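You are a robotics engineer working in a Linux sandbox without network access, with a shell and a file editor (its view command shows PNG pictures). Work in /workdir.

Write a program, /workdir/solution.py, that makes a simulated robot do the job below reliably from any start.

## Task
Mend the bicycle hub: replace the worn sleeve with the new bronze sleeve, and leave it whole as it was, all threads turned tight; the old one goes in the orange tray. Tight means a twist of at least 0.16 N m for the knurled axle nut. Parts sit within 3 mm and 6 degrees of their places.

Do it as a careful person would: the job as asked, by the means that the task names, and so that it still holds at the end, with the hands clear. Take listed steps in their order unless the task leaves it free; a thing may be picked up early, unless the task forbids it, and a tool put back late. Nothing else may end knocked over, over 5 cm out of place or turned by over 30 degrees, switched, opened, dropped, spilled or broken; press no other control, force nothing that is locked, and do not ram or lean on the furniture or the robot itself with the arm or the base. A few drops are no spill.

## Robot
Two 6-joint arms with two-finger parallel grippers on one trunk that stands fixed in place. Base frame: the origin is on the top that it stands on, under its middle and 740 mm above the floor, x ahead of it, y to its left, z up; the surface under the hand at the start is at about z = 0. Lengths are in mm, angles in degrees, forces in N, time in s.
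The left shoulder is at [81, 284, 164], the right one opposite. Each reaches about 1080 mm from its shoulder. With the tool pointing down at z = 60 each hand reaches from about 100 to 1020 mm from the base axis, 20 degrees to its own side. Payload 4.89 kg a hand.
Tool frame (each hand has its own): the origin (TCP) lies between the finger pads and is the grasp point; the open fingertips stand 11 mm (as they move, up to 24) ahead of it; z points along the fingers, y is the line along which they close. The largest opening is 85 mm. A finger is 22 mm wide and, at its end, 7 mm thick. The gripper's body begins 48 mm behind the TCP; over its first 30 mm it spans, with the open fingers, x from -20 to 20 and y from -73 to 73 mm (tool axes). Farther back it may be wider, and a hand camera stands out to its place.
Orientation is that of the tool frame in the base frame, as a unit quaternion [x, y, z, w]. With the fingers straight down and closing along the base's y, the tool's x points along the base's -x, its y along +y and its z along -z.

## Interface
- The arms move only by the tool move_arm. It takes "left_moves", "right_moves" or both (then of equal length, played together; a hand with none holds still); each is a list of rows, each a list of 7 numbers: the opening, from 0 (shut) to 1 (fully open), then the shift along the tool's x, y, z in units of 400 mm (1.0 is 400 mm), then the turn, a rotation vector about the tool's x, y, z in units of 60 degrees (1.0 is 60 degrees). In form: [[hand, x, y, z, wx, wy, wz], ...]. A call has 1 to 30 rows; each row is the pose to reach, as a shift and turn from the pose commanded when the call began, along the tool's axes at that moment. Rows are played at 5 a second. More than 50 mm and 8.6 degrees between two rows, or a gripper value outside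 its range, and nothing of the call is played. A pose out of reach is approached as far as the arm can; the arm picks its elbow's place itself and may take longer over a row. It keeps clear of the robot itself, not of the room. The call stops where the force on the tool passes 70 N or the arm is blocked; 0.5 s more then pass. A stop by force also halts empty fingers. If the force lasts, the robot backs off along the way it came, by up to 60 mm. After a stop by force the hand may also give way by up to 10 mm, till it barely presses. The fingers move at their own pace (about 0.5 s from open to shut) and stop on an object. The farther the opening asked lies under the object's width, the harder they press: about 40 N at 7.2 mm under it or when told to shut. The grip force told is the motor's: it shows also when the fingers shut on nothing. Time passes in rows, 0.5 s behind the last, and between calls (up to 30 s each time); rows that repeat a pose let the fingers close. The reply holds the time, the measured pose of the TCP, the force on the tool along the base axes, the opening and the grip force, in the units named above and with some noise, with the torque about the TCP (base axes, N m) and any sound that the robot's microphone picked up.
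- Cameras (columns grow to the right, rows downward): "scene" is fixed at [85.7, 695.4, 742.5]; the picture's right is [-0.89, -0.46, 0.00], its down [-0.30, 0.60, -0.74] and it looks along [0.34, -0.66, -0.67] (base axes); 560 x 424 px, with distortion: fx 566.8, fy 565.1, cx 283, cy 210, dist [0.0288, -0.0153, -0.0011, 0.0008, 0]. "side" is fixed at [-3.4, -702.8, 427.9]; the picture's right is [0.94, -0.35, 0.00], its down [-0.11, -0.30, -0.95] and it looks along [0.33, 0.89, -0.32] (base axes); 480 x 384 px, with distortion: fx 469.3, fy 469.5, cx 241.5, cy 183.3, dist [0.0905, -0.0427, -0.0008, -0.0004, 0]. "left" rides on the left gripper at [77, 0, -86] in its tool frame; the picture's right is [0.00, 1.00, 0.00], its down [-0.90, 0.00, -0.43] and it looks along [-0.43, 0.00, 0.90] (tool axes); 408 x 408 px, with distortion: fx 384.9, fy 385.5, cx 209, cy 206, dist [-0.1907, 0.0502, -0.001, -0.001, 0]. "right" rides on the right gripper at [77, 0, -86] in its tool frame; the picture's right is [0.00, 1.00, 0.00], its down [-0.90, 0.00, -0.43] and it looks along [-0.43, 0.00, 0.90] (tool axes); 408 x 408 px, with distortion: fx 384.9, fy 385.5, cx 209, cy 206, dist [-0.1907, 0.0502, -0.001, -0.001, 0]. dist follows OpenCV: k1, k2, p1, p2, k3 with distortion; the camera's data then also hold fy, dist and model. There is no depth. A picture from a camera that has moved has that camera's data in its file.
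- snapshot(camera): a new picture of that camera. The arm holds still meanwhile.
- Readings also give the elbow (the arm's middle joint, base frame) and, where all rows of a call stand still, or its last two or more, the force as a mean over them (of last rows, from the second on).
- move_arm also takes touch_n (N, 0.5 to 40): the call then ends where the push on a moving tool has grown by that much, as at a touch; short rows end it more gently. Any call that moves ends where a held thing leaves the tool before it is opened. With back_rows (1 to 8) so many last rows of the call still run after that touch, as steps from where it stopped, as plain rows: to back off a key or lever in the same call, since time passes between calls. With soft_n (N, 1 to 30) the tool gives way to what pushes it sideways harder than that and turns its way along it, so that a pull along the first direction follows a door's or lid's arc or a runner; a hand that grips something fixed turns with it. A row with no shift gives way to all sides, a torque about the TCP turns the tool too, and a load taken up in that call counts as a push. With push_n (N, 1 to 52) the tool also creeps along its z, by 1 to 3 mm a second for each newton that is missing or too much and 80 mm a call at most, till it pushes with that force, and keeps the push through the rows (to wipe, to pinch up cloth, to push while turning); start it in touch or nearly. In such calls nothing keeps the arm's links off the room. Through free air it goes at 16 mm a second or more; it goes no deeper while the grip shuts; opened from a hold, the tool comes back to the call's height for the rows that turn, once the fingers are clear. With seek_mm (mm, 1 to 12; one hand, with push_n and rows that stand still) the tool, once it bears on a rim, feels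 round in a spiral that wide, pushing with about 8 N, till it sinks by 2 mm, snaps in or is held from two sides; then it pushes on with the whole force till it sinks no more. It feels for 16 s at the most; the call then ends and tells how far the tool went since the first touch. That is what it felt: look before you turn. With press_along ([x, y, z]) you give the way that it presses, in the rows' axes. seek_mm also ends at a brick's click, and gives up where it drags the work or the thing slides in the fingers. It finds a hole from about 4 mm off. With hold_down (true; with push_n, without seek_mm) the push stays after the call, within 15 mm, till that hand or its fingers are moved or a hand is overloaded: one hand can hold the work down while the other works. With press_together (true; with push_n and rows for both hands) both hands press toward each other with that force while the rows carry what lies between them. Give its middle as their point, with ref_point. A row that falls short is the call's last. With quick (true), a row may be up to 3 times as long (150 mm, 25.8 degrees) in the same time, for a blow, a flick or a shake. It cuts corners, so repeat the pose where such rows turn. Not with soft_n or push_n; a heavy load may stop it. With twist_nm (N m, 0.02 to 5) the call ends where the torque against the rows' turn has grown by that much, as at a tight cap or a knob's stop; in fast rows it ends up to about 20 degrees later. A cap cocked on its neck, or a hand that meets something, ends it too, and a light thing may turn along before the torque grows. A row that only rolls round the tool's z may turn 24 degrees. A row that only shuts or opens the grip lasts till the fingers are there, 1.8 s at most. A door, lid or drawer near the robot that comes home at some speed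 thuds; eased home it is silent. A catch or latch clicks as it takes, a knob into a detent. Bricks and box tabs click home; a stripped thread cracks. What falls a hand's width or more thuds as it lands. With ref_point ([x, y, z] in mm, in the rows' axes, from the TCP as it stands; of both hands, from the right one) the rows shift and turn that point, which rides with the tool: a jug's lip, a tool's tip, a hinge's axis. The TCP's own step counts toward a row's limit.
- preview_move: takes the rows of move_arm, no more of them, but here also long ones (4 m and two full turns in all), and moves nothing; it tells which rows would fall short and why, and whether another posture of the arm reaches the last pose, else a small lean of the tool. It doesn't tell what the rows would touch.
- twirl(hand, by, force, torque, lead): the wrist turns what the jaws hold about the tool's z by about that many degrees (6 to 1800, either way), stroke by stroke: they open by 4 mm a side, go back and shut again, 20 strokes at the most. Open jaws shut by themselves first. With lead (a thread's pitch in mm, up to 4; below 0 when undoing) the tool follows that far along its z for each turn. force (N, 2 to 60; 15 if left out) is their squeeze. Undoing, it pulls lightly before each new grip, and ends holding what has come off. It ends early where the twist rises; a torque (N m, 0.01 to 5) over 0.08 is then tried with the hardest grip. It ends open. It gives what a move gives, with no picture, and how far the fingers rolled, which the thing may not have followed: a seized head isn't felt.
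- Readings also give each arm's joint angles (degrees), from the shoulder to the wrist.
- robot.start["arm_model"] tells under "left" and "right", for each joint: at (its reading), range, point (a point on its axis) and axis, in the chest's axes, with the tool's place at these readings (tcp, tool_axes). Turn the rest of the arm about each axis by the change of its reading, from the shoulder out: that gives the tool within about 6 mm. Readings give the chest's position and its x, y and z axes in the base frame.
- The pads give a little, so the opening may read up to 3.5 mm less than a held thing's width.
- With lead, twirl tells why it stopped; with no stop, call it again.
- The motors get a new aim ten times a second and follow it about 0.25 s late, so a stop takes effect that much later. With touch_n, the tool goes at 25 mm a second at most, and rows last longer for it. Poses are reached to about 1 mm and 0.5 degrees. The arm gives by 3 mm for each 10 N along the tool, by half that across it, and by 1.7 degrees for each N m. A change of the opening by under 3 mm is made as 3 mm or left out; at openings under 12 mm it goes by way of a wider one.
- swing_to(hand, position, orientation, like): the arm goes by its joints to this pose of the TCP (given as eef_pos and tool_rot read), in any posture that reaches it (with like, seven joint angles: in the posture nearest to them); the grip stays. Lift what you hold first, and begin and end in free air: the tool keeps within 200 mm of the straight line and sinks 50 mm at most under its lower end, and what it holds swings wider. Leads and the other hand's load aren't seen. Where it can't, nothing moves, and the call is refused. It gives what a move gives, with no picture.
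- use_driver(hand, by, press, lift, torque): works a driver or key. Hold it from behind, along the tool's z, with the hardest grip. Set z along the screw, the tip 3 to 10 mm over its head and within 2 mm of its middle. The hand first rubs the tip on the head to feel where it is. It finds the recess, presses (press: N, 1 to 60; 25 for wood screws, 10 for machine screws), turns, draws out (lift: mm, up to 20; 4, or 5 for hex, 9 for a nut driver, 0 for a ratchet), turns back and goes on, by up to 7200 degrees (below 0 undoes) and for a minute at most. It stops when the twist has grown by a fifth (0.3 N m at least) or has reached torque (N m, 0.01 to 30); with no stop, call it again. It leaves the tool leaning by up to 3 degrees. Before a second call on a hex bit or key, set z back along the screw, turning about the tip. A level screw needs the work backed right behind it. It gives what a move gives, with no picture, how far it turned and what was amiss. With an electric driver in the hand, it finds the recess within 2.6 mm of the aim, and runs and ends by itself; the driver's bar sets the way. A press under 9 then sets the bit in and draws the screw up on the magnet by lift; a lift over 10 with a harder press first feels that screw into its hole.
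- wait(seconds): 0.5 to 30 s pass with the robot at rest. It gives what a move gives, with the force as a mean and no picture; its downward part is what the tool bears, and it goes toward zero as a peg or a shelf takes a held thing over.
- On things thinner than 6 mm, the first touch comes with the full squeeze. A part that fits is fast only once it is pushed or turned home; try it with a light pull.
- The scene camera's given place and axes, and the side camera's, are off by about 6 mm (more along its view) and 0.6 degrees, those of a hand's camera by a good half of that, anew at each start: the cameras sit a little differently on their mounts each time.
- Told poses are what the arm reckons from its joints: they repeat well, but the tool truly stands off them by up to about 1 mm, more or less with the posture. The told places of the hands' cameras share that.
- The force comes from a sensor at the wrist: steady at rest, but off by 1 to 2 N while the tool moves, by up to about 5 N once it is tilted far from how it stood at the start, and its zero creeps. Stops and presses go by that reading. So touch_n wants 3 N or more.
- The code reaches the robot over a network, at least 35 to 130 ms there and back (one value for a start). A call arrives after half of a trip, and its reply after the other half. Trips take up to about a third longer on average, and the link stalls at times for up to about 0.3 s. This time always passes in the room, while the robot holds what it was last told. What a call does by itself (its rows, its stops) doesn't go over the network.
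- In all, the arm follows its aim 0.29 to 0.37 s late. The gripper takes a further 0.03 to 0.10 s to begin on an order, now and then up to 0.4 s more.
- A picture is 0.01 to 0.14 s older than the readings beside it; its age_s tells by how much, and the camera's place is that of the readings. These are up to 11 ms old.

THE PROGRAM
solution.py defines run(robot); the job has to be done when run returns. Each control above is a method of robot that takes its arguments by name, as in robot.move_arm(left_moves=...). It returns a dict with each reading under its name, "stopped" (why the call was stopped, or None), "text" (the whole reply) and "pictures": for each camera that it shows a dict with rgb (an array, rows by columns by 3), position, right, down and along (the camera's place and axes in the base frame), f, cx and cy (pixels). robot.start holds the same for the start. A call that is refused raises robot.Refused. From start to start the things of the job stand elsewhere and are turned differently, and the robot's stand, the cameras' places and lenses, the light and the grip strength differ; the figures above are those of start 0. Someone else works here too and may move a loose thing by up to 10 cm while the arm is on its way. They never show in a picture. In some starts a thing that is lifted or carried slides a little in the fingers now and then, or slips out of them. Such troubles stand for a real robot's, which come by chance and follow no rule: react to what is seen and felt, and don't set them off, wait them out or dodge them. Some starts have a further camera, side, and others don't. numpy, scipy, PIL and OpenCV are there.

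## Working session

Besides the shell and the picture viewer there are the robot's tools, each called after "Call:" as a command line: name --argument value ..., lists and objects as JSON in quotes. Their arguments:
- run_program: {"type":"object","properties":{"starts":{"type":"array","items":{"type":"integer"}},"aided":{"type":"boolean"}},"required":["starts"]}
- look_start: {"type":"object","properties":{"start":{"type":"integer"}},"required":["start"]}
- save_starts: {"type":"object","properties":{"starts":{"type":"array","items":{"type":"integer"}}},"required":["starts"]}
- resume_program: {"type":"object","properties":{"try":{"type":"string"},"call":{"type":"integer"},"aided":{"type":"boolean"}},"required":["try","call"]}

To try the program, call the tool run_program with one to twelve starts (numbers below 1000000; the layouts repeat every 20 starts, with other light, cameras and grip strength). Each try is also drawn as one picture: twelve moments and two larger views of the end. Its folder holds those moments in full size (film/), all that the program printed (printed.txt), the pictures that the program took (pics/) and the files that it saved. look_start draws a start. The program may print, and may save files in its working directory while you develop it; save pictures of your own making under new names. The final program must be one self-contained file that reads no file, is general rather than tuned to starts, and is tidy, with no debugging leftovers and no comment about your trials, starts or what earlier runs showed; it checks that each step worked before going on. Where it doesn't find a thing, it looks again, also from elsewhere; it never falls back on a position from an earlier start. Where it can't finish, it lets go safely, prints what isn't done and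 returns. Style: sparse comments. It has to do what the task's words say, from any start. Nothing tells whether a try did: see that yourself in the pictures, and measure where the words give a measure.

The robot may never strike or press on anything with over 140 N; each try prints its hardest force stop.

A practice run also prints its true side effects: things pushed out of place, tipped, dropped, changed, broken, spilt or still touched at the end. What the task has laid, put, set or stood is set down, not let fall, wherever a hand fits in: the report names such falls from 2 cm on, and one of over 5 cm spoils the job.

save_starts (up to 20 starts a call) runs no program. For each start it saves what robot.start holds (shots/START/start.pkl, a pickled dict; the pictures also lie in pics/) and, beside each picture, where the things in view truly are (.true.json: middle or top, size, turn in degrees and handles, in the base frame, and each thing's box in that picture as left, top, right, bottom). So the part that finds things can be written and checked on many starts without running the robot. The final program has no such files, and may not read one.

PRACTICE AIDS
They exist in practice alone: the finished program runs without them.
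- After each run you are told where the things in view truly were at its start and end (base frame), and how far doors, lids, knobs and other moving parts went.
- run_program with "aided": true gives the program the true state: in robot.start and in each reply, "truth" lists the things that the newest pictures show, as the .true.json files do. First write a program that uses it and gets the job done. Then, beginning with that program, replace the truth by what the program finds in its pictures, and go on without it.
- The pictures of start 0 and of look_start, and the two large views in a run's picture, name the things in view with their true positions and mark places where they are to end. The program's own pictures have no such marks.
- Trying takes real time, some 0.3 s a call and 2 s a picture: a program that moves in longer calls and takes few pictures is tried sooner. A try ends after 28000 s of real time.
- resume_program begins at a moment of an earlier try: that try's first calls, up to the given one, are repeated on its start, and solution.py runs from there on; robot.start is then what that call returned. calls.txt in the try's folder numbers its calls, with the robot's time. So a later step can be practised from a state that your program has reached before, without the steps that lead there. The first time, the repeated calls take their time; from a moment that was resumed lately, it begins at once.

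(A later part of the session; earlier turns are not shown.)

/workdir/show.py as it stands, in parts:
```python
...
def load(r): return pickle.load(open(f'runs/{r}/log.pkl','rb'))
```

View /workdir/tmp/a.png

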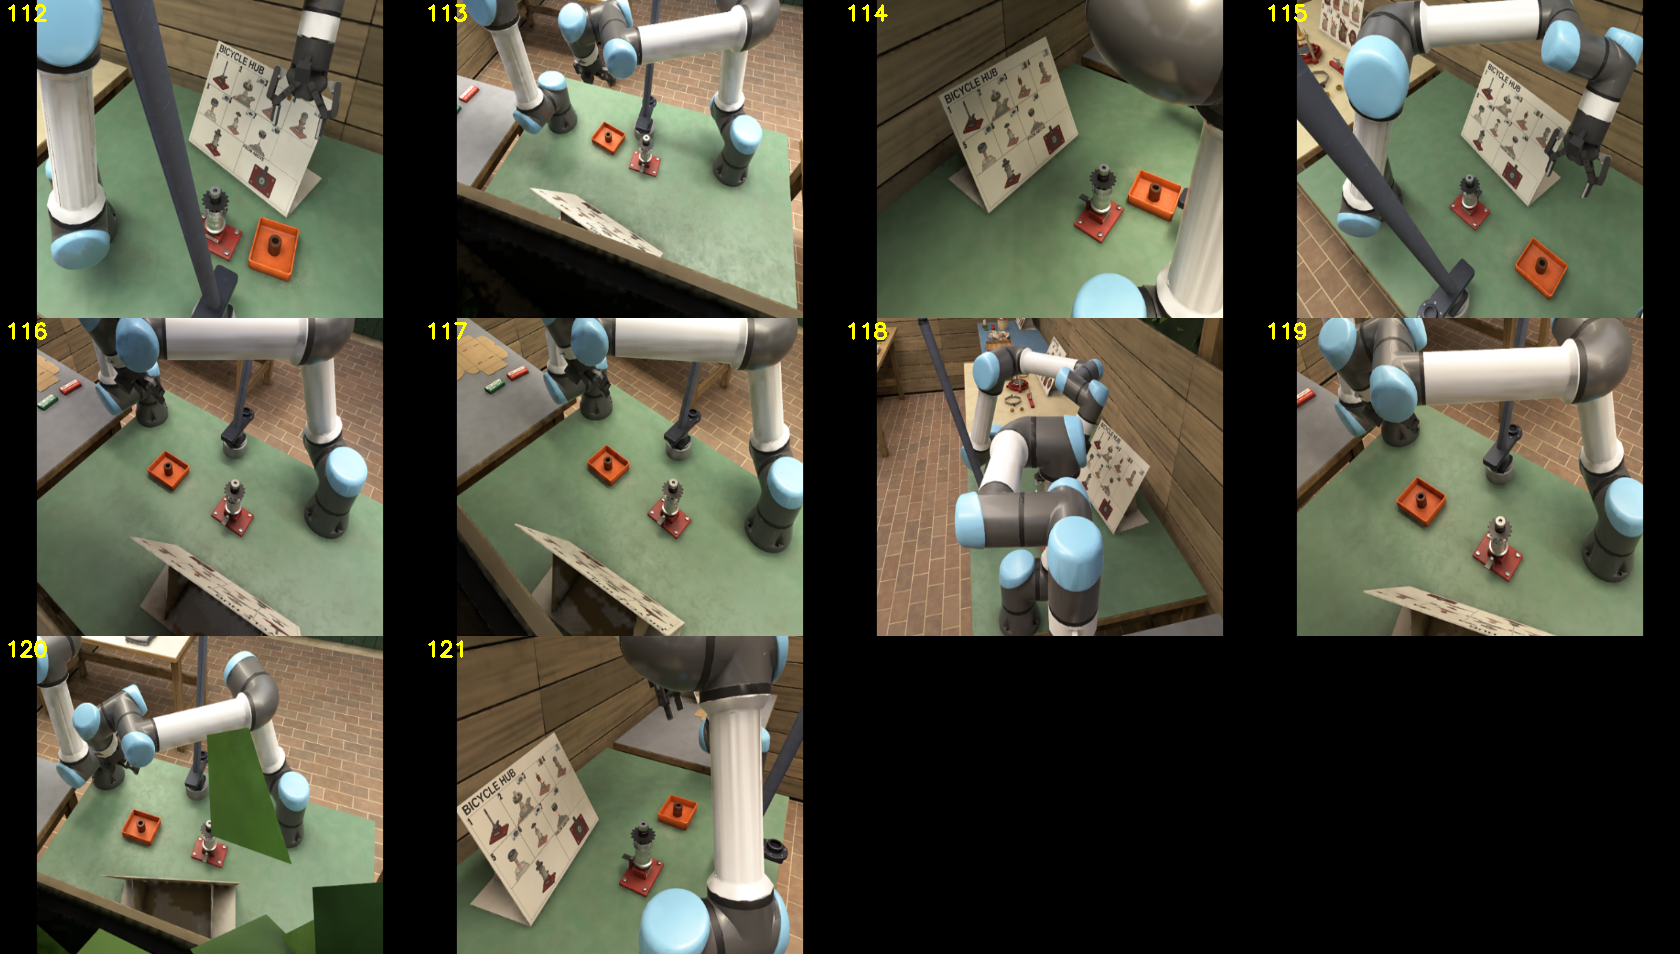

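View /workdir/tmp/b.png

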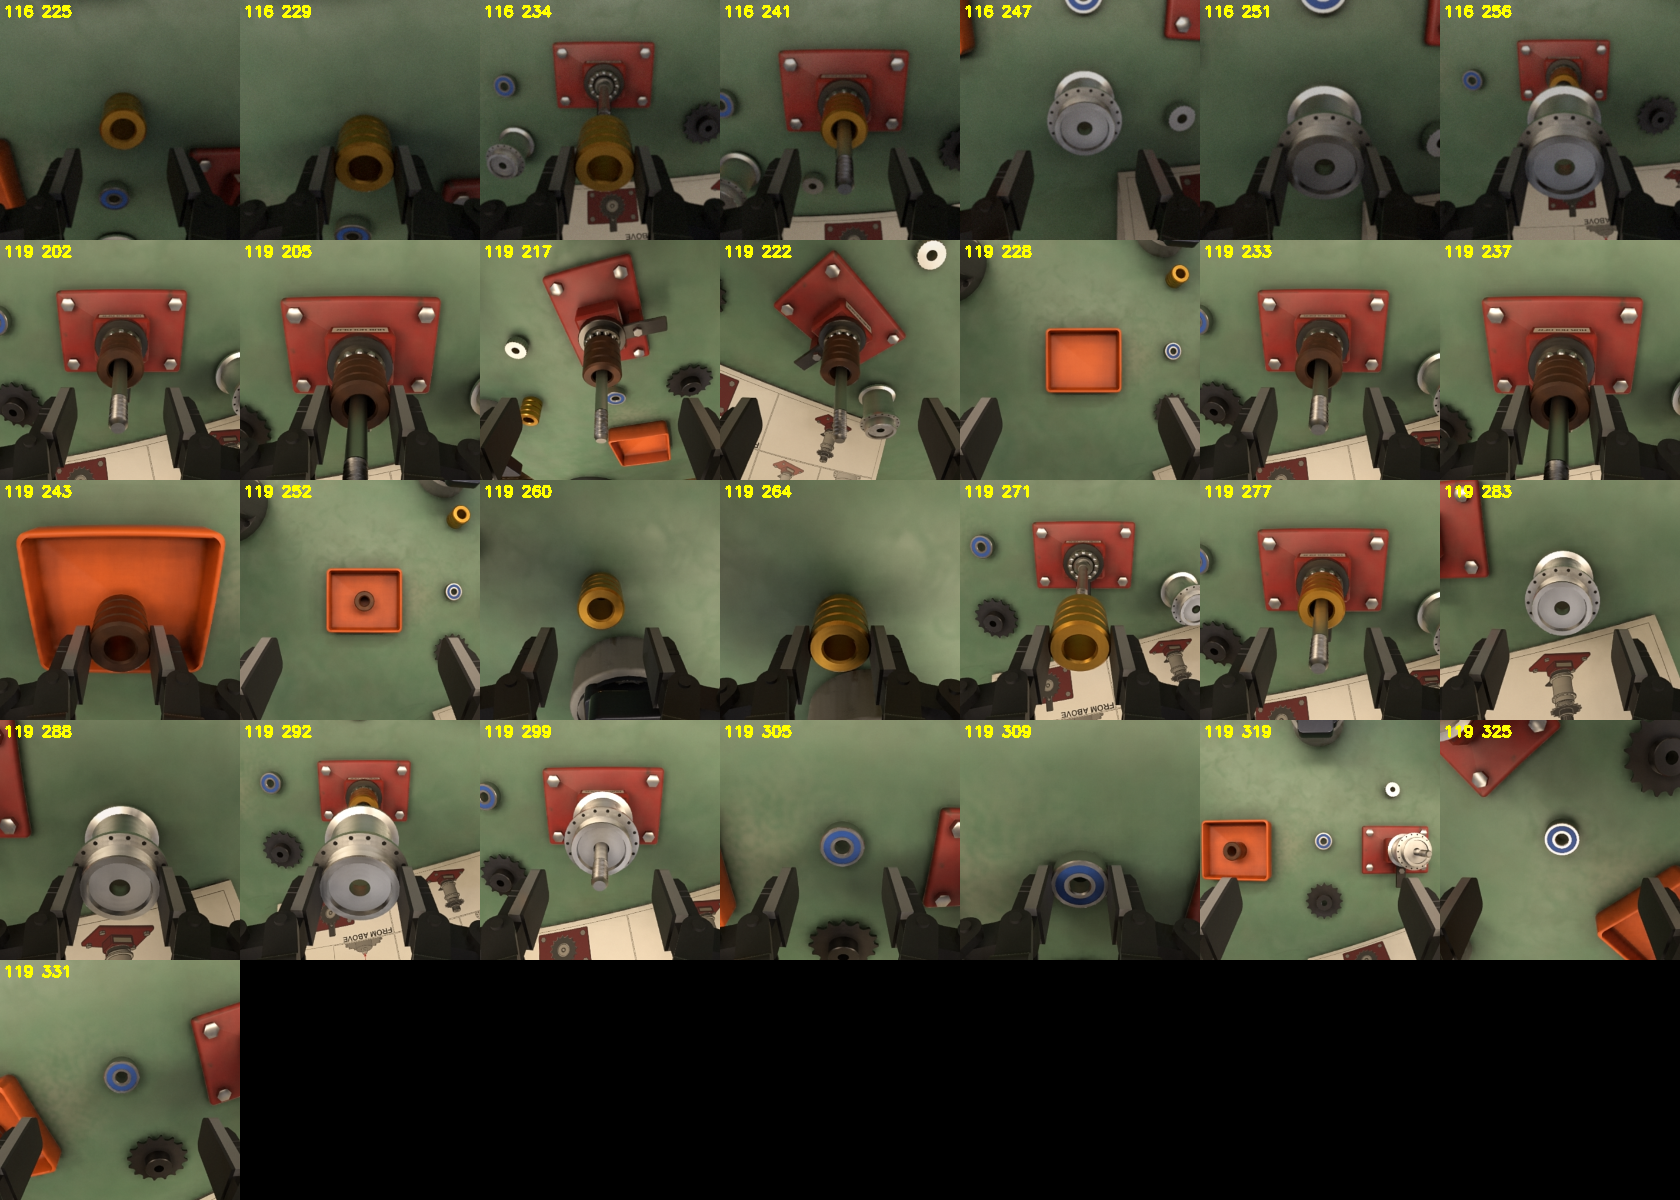

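Call:
run_program --starts '[122,123,124,125,126,127,128,129,130,131]' --aided false

```text
start 122: the program ran to its end; ended at 607 s after 385 calls; force stops 0; side effects: none; picture: runs/026_start122/film.png
truly, at the start (base frame, mm): bronze sleeve middle [392.0, -74.0, 18.0], turned 154.0 degrees; hub shell middle [300.0, 47.0, 76.0], turned -90.0 degrees; sprocket middle [300.0, 47.0, 129.0], turned -90.0 degrees; knurled axle nut middle [300.0, 47.0, 147.0], turned -90.0 degrees; orange tray top [298.0, -199.0, 4.0], turned 17.0 degrees; hub leaflet middle [652.0, -5.0, 133.0], turned -98.0 degrees
truly, at the end (base frame, mm): bronze sleeve middle [300.0, 47.0, 72.0], turned 151.0 degrees; hub shell middle [300.0, 47.0, 76.0], turned -90.0 degrees; sprocket middle [300.0, 47.0, 129.0], turned -90.0 degrees; knurled axle nut middle [300.0, 47.0, 147.0], turned 67.0 degrees; worn sleeve middle [299.0, -200.0, 22.0], turned -135.0 degrees; orange tray top [298.0, -199.0, 4.0], turned 17.0 degrees; orange tray middle [298.0, -199.0, 15.0], turned 17.0 degrees; puncture kit middle [220.0, -980.0, 8.0], turned -6.0 degrees; hub leaflet middle [652.0, -5.0, 133.0], turned -98.0 degrees
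The hub is mended and the worn sleeve is in the tray.

start 123: the program ran to its end; ended at 3924 s after 2486 calls; force stops 20, the hardest at 163 N; side effects: none; picture: runs/026_start123/film.png
truly, at the start (base frame, mm): bronze sleeve middle [462.0, -5.0, 18.0], turned -7.0 degrees; hub shell middle [300.0, 97.0, 76.0], turned -90.0 degrees; sprocket middle [300.0, 97.0, 129.0], turned -90.0 degrees; knurled axle nut middle [300.0, 97.0, 147.0], turned -90.0 degrees; orange tray top [300.0, -203.0, 4.0], turned -90.0 degrees; hub leaflet middle [684.0, 77.0, 133.0], turned -95.0 degrees; orange tray middle [300.0, -203.0, 15.0], turned -90.0 degrees
truly, at the end (base frame, mm): bronze sleeve middle [462.0, -5.0, 18.0], turned -7.0 degrees; hub shell middle [292.0, -55.0, 34.0], turned -90.0 degrees; sprocket middle [433.0, 153.0, 10.0], turned -90.0 degrees; knurled axle nut middle [183.0, 104.0, 8.0], turned -115.0 degrees; orange tray top [300.0, -203.0, 4.0], turned -90.0 degrees; puncture kit middle [220.0, -930.0, 8.0], turned -6.0 degrees
the bearing slipped out of the fingers; trying again
Stopped: the worn sleeve was not found. Not done: put the worn sleeve in the tray; fit the bronze sleeve; fit the hub shell; fit the bearing; fit the sprocket; screw the axle nut on tight; check the tray.

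start 124: the program ran to its end; ended at 557 s after 335 calls; force stops 0; side effects: none; picture: runs/026_start124/film.png
truly, at the start (base frame, mm): bronze sleeve middle [154.0, 104.0, 18.0], turned 17.0 degrees; hub shell middle [250.0, 147.0, 76.0], turned -90.0 degrees; sprocket middle [250.0, 147.0, 129.0], turned -90.0 degrees; knurled axle nut middle [250.0, 147.0, 147.0], turned -90.0 degrees; orange tray top [276.0, -83.0, 4.0], turned -35.0 degrees; hub leaflet middle [584.0, 119.0, 133.0], turned -108.0 degrees
truly, at the end (base frame, mm): bronze sleeve middle [251.0, 146.0, 72.0], turned 19.0 degrees; hub shell middle [250.0, 147.0, 76.0], turned -90.0 degrees; sprocket middle [250.0, 147.0, 129.0], turned -90.0 degrees; knurled axle nut middle [250.0, 147.0, 147.0], turned 65.0 degrees; worn sleeve middle [278.0, -84.0, 22.0], turned -60.0 degrees; orange tray top [276.0, -83.0, 4.0], turned -35.0 degrees; orange tray middle [276.0, -83.0, 15.0], turned -35.0 degrees; hub leaflet middle [584.0, 119.0, 133.0], turned -108.0 degrees; puncture kit middle [170.0, -880.0, 8.0], turned -6.0 degrees
The hub is mended and the worn sleeve is in the tray.

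start 125: the program ran to its end; ended at 586 s after 337 calls; force stops 0; side effects: none; picture: runs/026_start125/film.png
truly, at the start (base frame, mm): bronze sleeve middle [238.0, -28.0, 18.0], turned -180.0 degrees; hub shell middle [200.0, 97.0, 76.0], turned -90.0 degrees; sprocket middle [200.0, 97.0, 129.0], turned -90.0 degrees; knurled axle nut middle [200.0, 97.0, 147.0], turned -90.0 degrees; orange tray top [200.0, -203.0, 4.0], turned -90.0 degrees; hub leaflet middle [533.0, 199.0, 133.0], turned -70.0 degrees
truly, at the end (base frame, mm): bronze sleeve middle [201.0, 97.0, 72.0], turned 180.0 degrees; hub shell middle [200.0, 97.0, 76.0], turned -90.0 degrees; sprocket middle [199.0, 97.0, 129.0], turned -90.0 degrees; knurled axle nut middle [200.0, 97.0, 147.0], turned 62.0 degrees; worn sleeve middle [202.0, -203.0, 22.0], turned -90.0 degrees; orange tray top [200.0, -203.0, 4.0], turned -90.0 degrees; orange tray middle [200.0, -203.0, 15.0], turned -90.0 degrees; puncture kit middle [120.0, -930.0, 8.0], turned -6.0 degrees; valve box middle [250.0, -930.0, 8.0], turned 5.0 degrees
The hub is mended and the worn sleeve is in the tray.

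start 126: the program ran to its end; ended at 591 s after 358 calls; force stops 0; side effects: none; picture: runs/026_start126/film.png
truly, at the start (base frame, mm): bronze sleeve middle [133.0, -2.0, 18.0], turned 147.0 degrees; hub shell middle [250.0, 147.0, 76.0], turned -90.0 degrees; sprocket middle [250.0, 147.0, 129.0], turned -90.0 degrees; knurled axle nut middle [250.0, 147.0, 147.0], turned -90.0 degrees; orange tray top [329.0, -69.0, 4.0], turned -133.0 degrees; hub leaflet middle [505.0, 244.0, 133.0], turned -91.0 degrees; orange tray middle [329.0, -69.0, 15.0], turned -133.0 degrees
truly, at the end (base frame, mm): bronze sleeve middle [249.0, 147.0, 72.0], turned -19.0 degrees; hub shell middle [249.0, 147.0, 76.0], turned -89.0 degrees; sprocket middle [251.0, 147.0, 129.0], turned -90.0 degrees; knurled axle nut middle [250.0, 147.0, 147.0], turned 66.0 degrees; worn sleeve middle [330.0, -69.0, 22.0], turned -105.0 degrees; orange tray top [329.0, -69.0, 4.0], turned -133.0 degrees; orange tray middle [329.0, -69.0, 15.0], turned -133.0 degrees; hub leaflet middle [505.0, 244.0, 133.0], turned -91.0 degrees; puncture kit middle [170.0, -880.0, 8.0], turned -6.0 degrees
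The hub is mended and the worn sleeve is in the tray.

start 127: the program ran to its end; ended at 626 s after 392 calls; force stops 0; side effects: none; picture: runs/026_start127/film.png
truly, at the start (base frame, mm): bronze sleeve middle [120.0, 153.0, 18.0], turned -67.0 degrees; hub shell middle [200.0, 147.0, 76.0], turned -90.0 degrees; sprocket middle [200.0, 147.0, 129.0], turned -90.0 degrees; knurled axle nut middle [200.0, 147.0, 147.0], turned -90.0 degrees; orange tray top [253.0, -14.0, 4.0], turned 71.0 degrees; hub leaflet middle [542.0, 86.0, 133.0], turned -100.0 degrees; orange tray middle [253.0, -14.0, 15.0], turned 71.0 degrees
truly, at the end (base frame, mm): bronze sleeve middle [201.0, 148.0, 72.0], turned -78.0 degrees; hub shell middle [200.0, 147.0, 76.0], turned -90.0 degrees; sprocket middle [200.0, 148.0, 129.0], turned -90.0 degrees; knurled axle nut middle [200.0, 147.0, 147.0], turned 62.0 degrees; worn sleeve middle [255.0, -15.0, 22.0], turned -90.0 degrees; orange tray top [253.0, -14.0, 4.0], turned 71.0 degrees; orange tray middle [253.0, -14.0, 15.0], turned 71.0 degrees; hub leaflet middle [542.0, 86.0, 133.0], turned -100.0 degrees; puncture kit middle [120.0, -880.0, 8.0], turned -6.0 degrees; brown mailer left inner wall middle [170.0, -1008.0, 2.0], turned to 0.0 degrees (shut 90.0, open 0.0); valve box middle [250.0, -880.0, 8.0], turned 5.0 degrees
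truly, parts that move: brown mailer left inner wall turns from 90 (shut) to 0 (open) degrees: 0 at the start, 0 to 0 on the way, 0 at the end
the bronze sleeve slipped out of the fingers; trying again
The hub is mended and the worn sleeve is in the tray.

start 128: the program ran to its end; ended at 567 s after 340 calls; force stops 0; side effects: none; picture: runs/026_start128/film.png
truly, at the start (base frame, mm): bronze sleeve middle [217.0, 204.0, 18.0], turned -118.0 degrees; hub shell middle [250.0, 97.0, 76.0], turned -90.0 degrees; sprocket middle [250.0, 97.0, 129.0], turned -90.0 degrees; knurled axle nut middle [250.0, 97.0, 147.0], turned -90.0 degrees; orange tray top [250.0, -203.0, 4.0], turned -90.0 degrees; hub leaflet middle [528.0, 96.0, 133.0], turned -90.0 degrees
truly, at the end (base frame, mm): bronze sleeve middle [250.0, 97.0, 72.0], turned -120.0 degrees; hub shell middle [250.0, 97.0, 76.0], turned -90.0 degrees; sprocket middle [250.0, 96.0, 129.0], turned -90.0 degrees; knurled axle nut middle [250.0, 97.0, 147.0], turned 65.0 degrees; worn sleeve middle [251.0, -203.0, 22.0], turned -90.0 degrees; orange tray top [250.0, -203.0, 4.0], turned -90.0 degrees; orange tray middle [250.0, -203.0, 15.0], turned -90.0 degrees; puncture kit middle [170.0, -930.0, 8.0], turned -6.0 degrees
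The hub is mended and the worn sleeve is in the tray.

start 129: the program ran to its end; ended at 737 s after 457 calls; force stops 0; side effects: none; picture: runs/026_start129/film.png
truly, at the start (base frame, mm): bronze sleeve middle [215.0, -25.0, 18.0], turned 99.0 degrees; hub shell middle [200.0, 97.0, 76.0], turned -90.0 degrees; sprocket middle [200.0, 97.0, 129.0], turned -90.0 degrees; knurled axle nut middle [200.0, 97.0, 147.0], turned -90.0 degrees; orange tray top [200.0, -203.0, 4.0], turned -90.0 degrees; hub leaflet middle [437.0, 25.0, 133.0], turned -83.0 degrees
truly, at the end (base frame, mm): bronze sleeve middle [201.0, 96.0, 72.0], turned 92.0 degrees; hub shell middle [200.0, 96.0, 76.0], turned -90.0 degrees; sprocket middle [199.0, 97.0, 129.0], turned -91.0 degrees; knurled axle nut middle [200.0, 97.0, 147.0], turned 3.0 degrees; worn sleeve middle [200.0, -204.0, 22.0], turned -91.0 degrees; orange tray top [200.0, -203.0, 4.0], turned -90.0 degrees; orange tray middle [200.0, -203.0, 15.0], turned -90.0 degrees; hub leaflet middle [438.0, 25.0, 133.0], turned -83.0 degrees; puncture kit middle [120.0, -930.0, 8.0], turned -6.0 degrees; valve box middle [250.0, -930.0, 8.0], turned 5.0 degrees
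the worn sleeve slipped out of the fingers; trying again
the axle nut slipped out of the fingers; trying again
the axle nut slipped out of the fingers; trying again
The hub is mended and the worn sleeve is in the tray.

start 130: the program ran to its end; ended at 541 s after 335 calls; force stops 0; side effects: none; picture: runs/026_start130/film.png
truly, at the start (base frame, mm): bronze sleeve middle [309.0, 168.0, 18.0], turned 29.0 degrees; hub shell middle [300.0, 47.0, 76.0], turned -90.0 degrees; sprocket middle [300.0, 47.0, 129.0], turned -90.0 degrees; knurled axle nut middle [300.0, 47.0, 147.0], turned -90.0 degrees; orange tray top [300.0, -253.0, 4.0], turned -90.0 degrees; hub leaflet middle [603.0, -77.0, 133.0], turned -98.0 degrees
truly, at the end (base frame, mm): bronze sleeve middle [298.0, 47.0, 72.0], turned 30.0 degrees; hub shell middle [299.0, 47.0, 76.0], turned -90.0 degrees; sprocket middle [299.0, 47.0, 129.0], turned -90.0 degrees; knurled axle nut middle [300.0, 47.0, 147.0], turned 65.0 degrees; worn sleeve middle [300.0, -255.0, 22.0], turned -90.0 degrees; orange tray top [300.0, -253.0, 4.0], turned -90.0 degrees; orange tray middle [300.0, -253.0, 15.0], turned -90.0 degrees; hub leaflet middle [603.0, -77.0, 133.0], turned -98.0 degrees; puncture kit middle [220.0, -980.0, 8.0], turned -6.0 degrees
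The hub is mended and the worn sleeve is in the tray.

start 131: the program ran to its end; ended at 1639 s after 972 calls; force stops 0; side effects: coaster bearing on the floor; picture: runs/026_start131/film.png
truly, at the start (base frame, mm): bronze sleeve middle [195.0, 47.0, 18.0], turned 2.0 degrees; hub shell middle [250.0, 147.0, 76.0], turned -90.0 degrees; sprocket middle [250.0, 147.0, 129.0], turned -90.0 degrees; knurled axle nut middle [250.0, 147.0, 147.0], turned -90.0 degrees; orange tray top [250.0, -153.0, 4.0], turned -90.0 degrees; hub leaflet middle [575.0, 234.0, 133.0], turned -84.0 degrees; orange tray middle [250.0, -153.0, 15.0], turned -90.0 degrees
truly, at the end (base frame, mm): bronze sleeve middle [251.0, 147.0, 72.0], turned 1.0 degrees; hub shell middle [250.0, 147.0, 76.0], turned -90.0 degrees; sprocket middle [378.0, 235.0, 10.0], turned -90.0 degrees; knurled axle nut middle [233.0, 155.0, 118.0], turned -150.0 degrees; worn sleeve middle [251.0, -153.0, 22.0], turned -90.0 degrees; orange tray top [250.0, -153.0, 4.0], turned -90.0 degrees; orange tray middle [250.0, -153.0, 15.0], turned -90.0 degrees; puncture kit middle [170.0, -880.0, 8.0], turned -6.0 degrees
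the bearing slipped out of the fingers; trying again
the bearing slipped out of the fingers; trying again
the bearing does not sit in its place; trying again
Stopped: the bearing was not found. Not done: fit the bearing; fit the sprocket; screw the axle nut on tight; check the tray.
```

View /workdir/runs/026_start123/film.png

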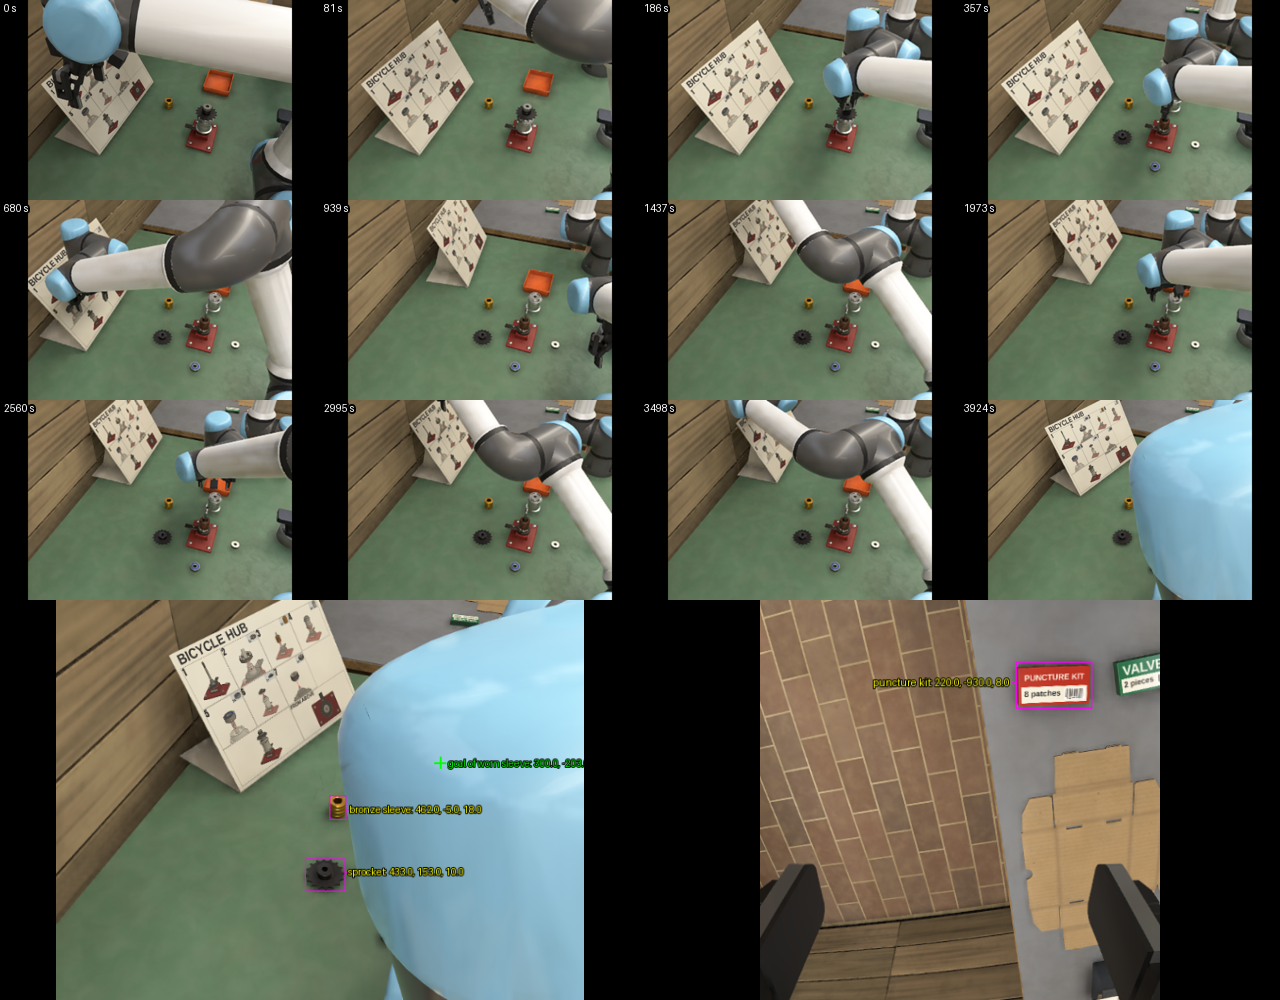

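View /workdir/runs/026_start131/film.png

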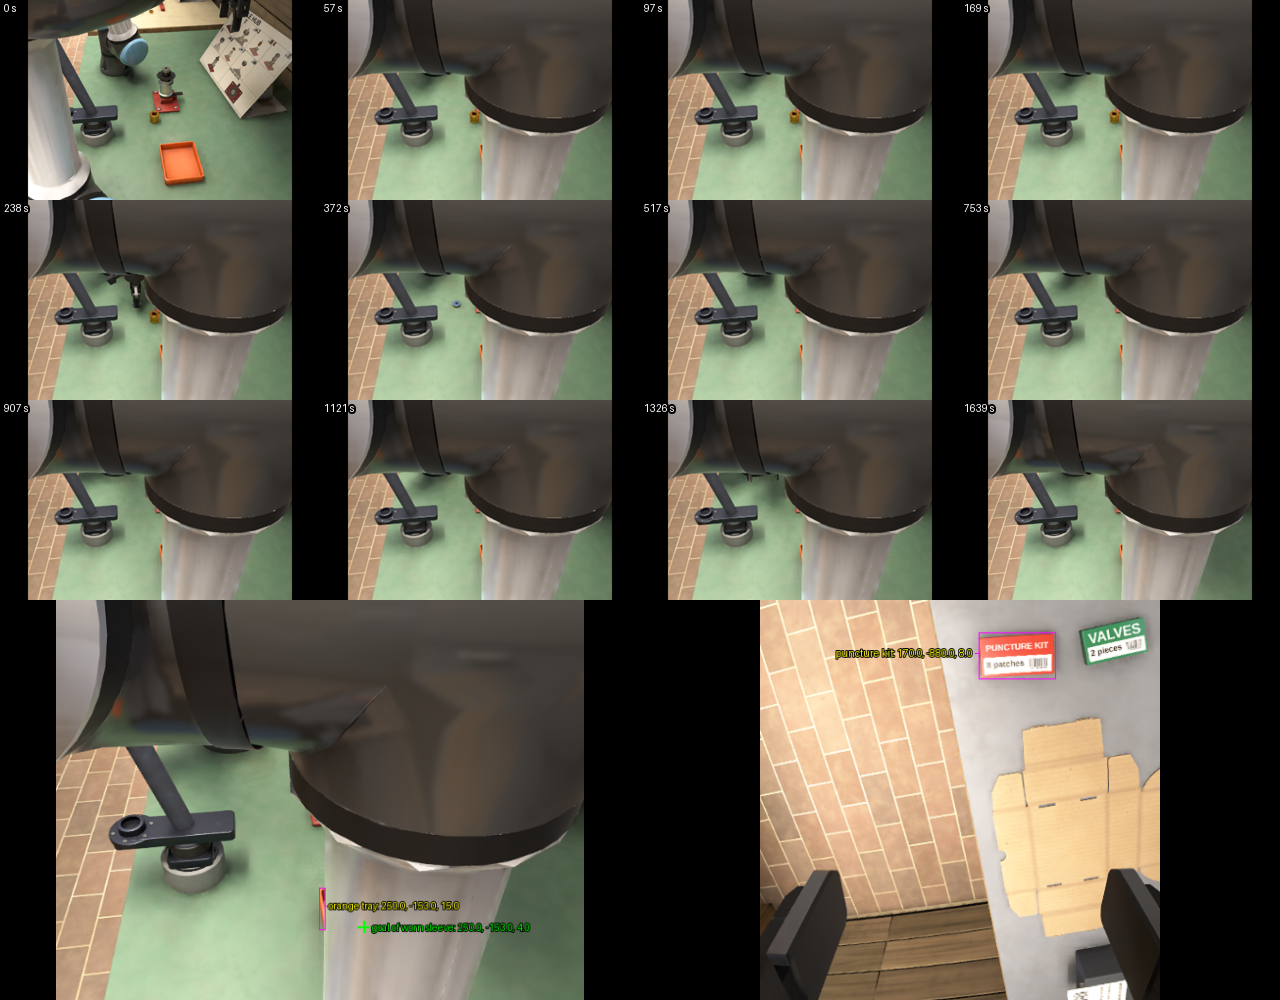

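```bash
cd /workdir; ls runs/026_start123/pics | grep left.png | tr '\n' ' ' | sed 's/_left.png//g'; echo; ls runs/026_start131/pics | grep left.png | tr '\n' ' '| sed 's/_left.png//g'; echo; cat runs/026_start123/pics/010_left.json; head -5 runs/026_start123/calls.txt; grep -v -E '(move_arm|snapshot|preview_move)$' runs/026_start123/calls.txt | head; cat src/z_dev.py; cat dv.py; cat ed.py; cat tmp/x_drop.py
```

```text
000 010 014 019 024 031 035 042 048 053 057 064 068 073 079 088 092 099 107 113 118 1196 1205 1227 122 1235 1239 1243 1247 1254 1259 1264 1268 1274 1280 1287 1293 1299 1305 1312 1318 1325 1331 1337 1343 1349 1355 1361 1368 1374 1381 1387 1393 1400 1406 1412 1418 1425 1431 1437 1444 1450 1456 1462 1469 1476 1482 1488 1494 1501 1507 1513 1520 1526 1532 1538 1544 1551 1558 1564 1570 1577 1583 1590 1596 1602 1608 1615 1621 1627 1633 1640 1647 1652 1658 1664 1670 1676 1683 1689 1695 1701 1707 1713 1719 1725 1733 1738 1745 1751 1757 1763 1770 1776 1782 1788 1794 1801 1807 180 1813 1821 1826 1832 1838 183 1844 1850 1857 1863 1869 1875 1881 1888 1903 1915 1923 1934 1949 1955 198 2001 201 2118 212 216 221 224 238 242 2480 2488 2509 2515 2521 2528 2534 2541 2547 2554 2566 256 261 267 271 275 280 285 289 295 302 308 315 321 329 335 341 348 353 361 367 374 380 387 393 398 412 418 432 438 445 451 479 487 493 500 507 514 520 617 623 630 636 654 661 671 680 686 695 703 709 716 723 729 736 744 750 757 763 770 776 828 834 841 847 874 903 
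000 010 015 019 025 031 035 042 048 053 057 064 071 076 079 1007 1021 1027 1033 140 143 158 162 176 180 194 200 203 210 218 225 230 234 241 247 251 256 262 269 273 282 289 295 303 318 323 327 333 340 347 355 361 365 369 374 382 388 394 401 408 413 422 429 437 443 448 456 463 469 475 481 489 495 501 505 509 512 518 526 530 535 539 544 551 557 563 569 576 585 594 600 606 612 619 626 633 639 652 659 666 674 682 688 702 712 721 725 731 737 742 746 753 757 763 769 775 781 788 795 801 807 814 820 826 833 841 847 854 860 866 872 878 885 892 904 910 915 922 928 935 942 949 956 962 969 975 981 987 994 
{"position": [289.7, 259.9, 559.8], "right": [-0.0001, 1.0, -0.0002], "down": [1.0, 0.0001, -0.0006], "along": [-0.0006, -0.0002, -1.0], "f": 384.9, "cx": 209.0, "cy": 206.0, "fy": 385.5, "dist": [-0.1907, 0.0502, -0.001, -0.001, 0], "model": "radial", "age_s": 0.124}1 1.0 s move_arm
2 5.9 s move_arm
3 9.1 s move_arm
4 10.4 s move_arm
5 10.5 s preview_move


import pickle, sys, time, traceback, functools
main_run = run
LOG, TRUTH, STATE = [], {}, {}
NAMES = dict(zip(['axle nut', 'sprocket', 'bearing', 'hub shell', 'worn sleeve', 'bronze sleeve'],
                 ['knurled axle nut', 'sprocket', 'sealed bearing', 'hub shell', 'worn sleeve', 'bronze sleeve']))
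np.set_printoptions(precision=1, suppress=True, linewidth=200)


def brief(v):
    if isinstance(v, Part):
        return f'<{v.name} {None if v.centre is None else np.round(v.centre, 1)} {np.round(v.axis, 2).tolist()}>'
    if isinstance(v, Sighting):
        return f'S({v.score:.0f} q{v.quality:.2f} {v.centre} {np.round(v.axis, 2).tolist()})'
    if isinstance(v, Hold):
        return f'H({v.part.name} w{v.width:.1f} off{v.offset} ax{np.round(v.axis, 3).tolist()} a{v.angle})'
    if isinstance(v, Rot):
        y, l = yaw_and_lean(v)
        return f'R({y:.0f} {np.round(l)})'
    if isinstance(v, View):
        return 'view'
    if isinstance(v, (list, tuple)):
        if len(v) == 6 and isinstance(v[0], Part):
            return 'parts'
        return '[' + ', '.join(brief(x) for x in v[:6]) + ']'
    if isinstance(v, np.ndarray) and v.size > 6:
        return f'arr{v.shape}'
    if isinstance(v, float):
        return f'{v:.2f}'
    return str(v)


class Spy:
    def __init__(self, robot):
        self.real, self.start, self.Refused, self.n, self.t = robot, robot.start, robot.Refused, 0, 0

    def __getattr__(self, name):
        def call(**kw):
            if name == 'move_arm' and 'meddle' in globals():
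                meddle(kw)
            r = getattr(self.real, name)(**kw)
            self.n += 1
            self.t = r.get('t', self.t)
            for t in r.get('truth') or []:
                TRUTH[t['name']] = t
            pad = ' ' * STATE['depth']
            if name == 'snapshot':
                m = STATE['m']
                tag = '/'.join(STATE['stack'])
                LOG.append(dict(tag=tag, pic=r['pictures'][kw['camera']], p=m.arm.tcp, quat=m.arm.tool.as_quat(), w=m.arm.width,
                                truth=r.get('truth'), err=m.camera_error, holding=m.held is not None, hub=m.bench.hub, n=self.n,
                                held=m.held and (m.held.part.name, *m.held[1:]),
                                parts={p.name: (p.centre, p.axis) for p in m.parts}))
                print(f'{pad}#{self.n} PIC {len(LOG) - 1}')
                for p in m.parts:
                    for t in r.get('truth') or []:
                        if t['name'] == NAMES[p.name] and p is STATE.get('part'):
                            print(f'{pad}   truth', p.name, t['centre'], 'tilt', t.get('tilt'), t.get('foot_top_z'))
            elif name == 'preview_move':
                if 'short' in r['text']:
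                    print(f'{pad}#{self.n} preview short', len(kw['left_moves']), ' '.join(l for l in r['text'].splitlines() if 'short' in l)[:260])
            else:
                s = 'left' if 'left_moves' in kw or name != 'move_arm' else 'right'
                o = {k: v for k, v in kw.items() if 'moves' not in k}
                rows = kw.get(s + '_moves', [[0] * 7])
                print(f"{pad}#{self.n} t{self.t:.0f} {s[0]} n{len(rows)} {o or ''} p{np.array(r[s + '_eef_pos'])} {brief(Rot.from_quat(r[s + '_tool_rot']))} q6 {r[s + '_joint angles'][-1]:.0f}"
                      f" w{r[s + '_gripper_width']} F{np.array(r[s + '_force'])} T{r[s + '_ft_torque'][2]} {(r['stopped'] or '')[:60]} {[l for l in r['text'].splitlines() if 'sound' in l or 'heard' in l or 'crack' in l] or ''}")
            return r
        return call


def traced(cls, name):
    f = getattr(cls, name)

    @functools.wraps(f)
    def g(self, *a, **k):
        STATE['m'] = self
        for x in a:
            if isinstance(x, Part) and name in ('take_off', 'discard', 'slide_on', 'screw_on', 'locate'):
                STATE['part'] = x
        pad = ' ' * STATE['depth']
        print(f'{pad}> {name} {brief(a)}')
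        STATE['depth'] += 1
        STATE['stack'].append(name)
        t0 = time.process_time()
        try:
            hook = globals().get('before_' + name)
            if hook:
                hook(self, *a)
            r = f(self, *a, **k)
            print(f'{pad}< {name} = {brief(r)} cpu {time.process_time() - t0:.1f} {brief(self.held) if name == "gauge" else ""}'
                  f'{[brief(x) for x in a if isinstance(x, Part)] if name in ("inspect", "is_seated", "locate") else ""}')
            return r
        except Exception as e:
            print(f'{pad}! {name} {e!r}')
            raise
        finally:
            STATE['depth'] -= 1
            STATE['stack'].pop()
    setattr(cls, name, g)


for _n in ('survey calibrate find_tray resting_poses leaning_poses candidates inspect locate confirm gauge plan_grip pick plan_place '
           'set_down fetch pulls_free unscrew take_off discard bring_over_axle is_seated slide_on start_thread screw_on tighten let_go '
           'back_off look identify drag plan_drag withdraw').split() + list(globals().get('EXTRA_TRACE', [])):
    if hasattr(Mechanic, _n):
        traced(Mechanic, _n)

_sighting = sighting


def sighting(shape, views, centre, axis):
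    s = _sighting(shape, views, centre, axis)
    if STATE['stack'] and STATE['stack'][-1] in ('confirm', 'gauge', 'is_seated', 'calibrate'):
        print(' ' * STATE['depth'] + brief(s))
    return s


def run(robot):
    STATE.update(depth=0, stack=[], rng=np.random.default_rng(int(robot.start['pictures']['left']['rgb'].sum())))
    out = sys.stdout
    sys.stdout = open('log.txt', 'w', buffering=1)
    spy = Spy(robot)
    for t in robot.start.get('truth') or []:
        TRUTH[t['name']] = t
    t0 = time.process_time()
    try:
        globals().get('dev_job', main_run)(spy)
    except Exception as e:
        traceback.print_exc(file=sys.stdout)
        print(repr(e)[:200], file=out)
    finally:
        m = STATE.get('m')
        pickle.dump(LOG, open('log.pkl', 'wb'))
        if m:
            b = m.bench
            pickle.dump(dict(hub=b.hub, err=m.camera_error, green=b.green, seen=b.seen, tray=b.tray and tuple(b.tray),
                             leaflet=b.leaflet and tuple(b.leaflet), holder=[tuple(h) for h in b.holder], start=robot.start.get('truth'),
                             bases=b.bases), open('bench.pkl', 'wb'))
        sys.stdout.close()
        sys.stdout = out
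        for line in open('log.txt'):
            if line[0] not in ' #<>!':
                print(line.rstrip()[:160])
        print(f'calls {spy.n} t {spy.t:.0f} cpu {time.process_time() - t0:.0f} pics {len(LOG)}')
import sys,pickle,cv2,numpy as np,glob,time
for f in ('a_head','b_arm','c_shape','d_view','e_find','f_bench','g_job','k_const'): exec(open(f'/workdir/src/{f}.py').read())
from show import sheet,load
np.set_printoptions(precision=1,suppress=True,linewidth=200)
NAMES = dict(zip(['axle nut', 'sprocket', 'bearing', 'hub shell', 'worn sleeve', 'bronze sleeve'],
                 ['knurled axle nut', 'sprocket', 'sealed bearing', 'hub shell', 'worn sleeve', 'bronze sleeve']))
def mk(e,holding=None,err=None):
    v=View(e['pic'],e.get('err',np.zeros(6)) if err is None else err,Rot.from_quat(e['quat']),np.array(e['p']),e['w'],e.get('holding',False) if holding is None else holding)
    v.rgb=cv2.cvtColor(v.hsv,cv2.COLOR_HSV2RGB)*255
    return v
def tr(e,n):
    for t in e['truth'] or []:
        if t['name']==NAMES.get(n,n): return t
def draw(v,fits,crop=None,z=3,mask=False):
    im=np.uint8(np.clip(v.rgb[:,:,::-1],0,255)).copy()
    if mask: im[v.valid==0]=im[v.valid==0]//2+np.uint8([90,0,90])
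    im=cv2.resize(im,None,fx=z,fy=z,interpolation=cv2.INTER_CUBIC)
    for k,(sh,c,a) in enumerate(fits):
        if sh is None: continue
        p,n,l=v.edges(sh,c,a,2.)
        for u in v.project(c+p): cv2.circle(im,tuple(np.int32(((u+.5)*z-.5)*16)),16 if z>1 else 4,[(0,0,255),(255,255,0),(0,255,0)][k%3],-1,cv2.LINE_AA,4)
    if crop:
        u=(v.project(fits[0][1])*z).astype(int); r=crop
        im=cv2.copyMakeBorder(im,r,r,r,r,0); u=np.clip(u,0,np.array(v.size)*z).astype(int); im=im[u[1]:u[1]+2*r,u[0]:u[0]+2*r]
    return im
def runs(*pre): return sorted(r.split('/')[-2] for r in glob.glob('/workdir/runs/0*/log.pkl') if r.split('/')[-2][:3] in pre)
def part(n): return PARTS[NAMES.get(n,n)]
class FakeArm:
    pass
def mech(r,e,B=None):
    B=B or pickle.load(open(f'/workdir/runs/{r}/bench.pkl','rb'))
    m=Mechanic.__new__(Mechanic); m.parts=make_parts(); b=m.bench=Bench(m.parts,B['bases'])
    b.hub,b.green,b.seen=B['hub'],B['green'].copy(),B['seen'].copy()
    b.tray=Box(*B['tray']); b.leaflet=B['leaflet'] and Box(*B['leaflet']); b.holder=[Box(*h) for h in B['holder']]
    for p in m.parts: p.centre,p.axis=e['parts'][p.name]
    m.by={p.name:p for p in m.parts}; m.held=None; m.last_seen={}; m.put_down_yaw={}
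    a=m.arm=Arm.__new__(Arm); a.base=B['bases'][0]; a.side='left'; a.reaches=lambda *a:True
    return m
def sub(f,old,new,cnt=1):
    s=open(f).read(); assert old in s,(f,old); open(f,'w').write(s.replace(old,new,cnt))
def between(f,a,b,new):
    s=open(f).read(); i=s.index(a); j=s.index(b,i) if b else len(s); open(f,'w').write(s[:i]+new+s[j:])
G='src/g_job.py'


DROPPED = []
def meddle(kw):
    m, rng = STATE.get('m'), STATE['rng']
    if not m or not m.held or len(kw) > 1 or 'left_moves' not in kw or len(DROPPED) >= 4:
        return
    rows = kw['left_moves']
    key = (m.held.part.name, STATE['stack'][0])
    if len(rows) < 4 or key in DROPPED or norm(rows[-1][1:4]) * 400 < 40 or rng.random() > 0.2:
        return
    DROPPED.append(key)
    k = rng.integers(0, len(rows) - 3)
    for row in rows[k:]:
        row[0] = 1.0
    del rows[k + 3:]
    print('DROP', key, k, len(rows))
```

```bash
cd /workdir && cat > tmp/tile.py <<'E'
import sys, glob, cv2, numpy as np, os, json
run, lo, hi, out = sys.argv[1], int(sys.argv[2]), int(sys.argv[3]), sys.argv[4]
size = int(sys.argv[5]) if len(sys.argv) > 5 else 240
cols = 1680 // size
ps = sorted((int(os.path.basename(p).split('_')[0]), p) for p in glob.glob(f'/workdir/runs/{run}/pics/*_left.png'))
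ims = []
for n, p in ps:
    if lo <= n <= hi:
        j = json.load(open(p[:-3] + 'json'))
        im = cv2.resize(cv2.imread(p), (size, size), interpolation=cv2.INTER_AREA)
        cv2.putText(im, f"{n} {np.round(j['position']).astype(int).tolist()}", (3, 14), 0, 0.45, (0, 255, 255), 1)
        ims.append(im)
while len(ims) % cols: ims.append(np.zeros_like(ims[0]))
if os.path.exists(out): os.remove(out)
cv2.imwrite(out, np.vstack([np.hstack(ims[i:i + cols]) for i in range(0, len(ims), cols)]))
E
python tmp/tile.py 026_start123 1 400 tmp/a.png 210; python tmp/tile.py 026_start123 400 1230 tmp/b.png 210
```

```text
(no output)
```

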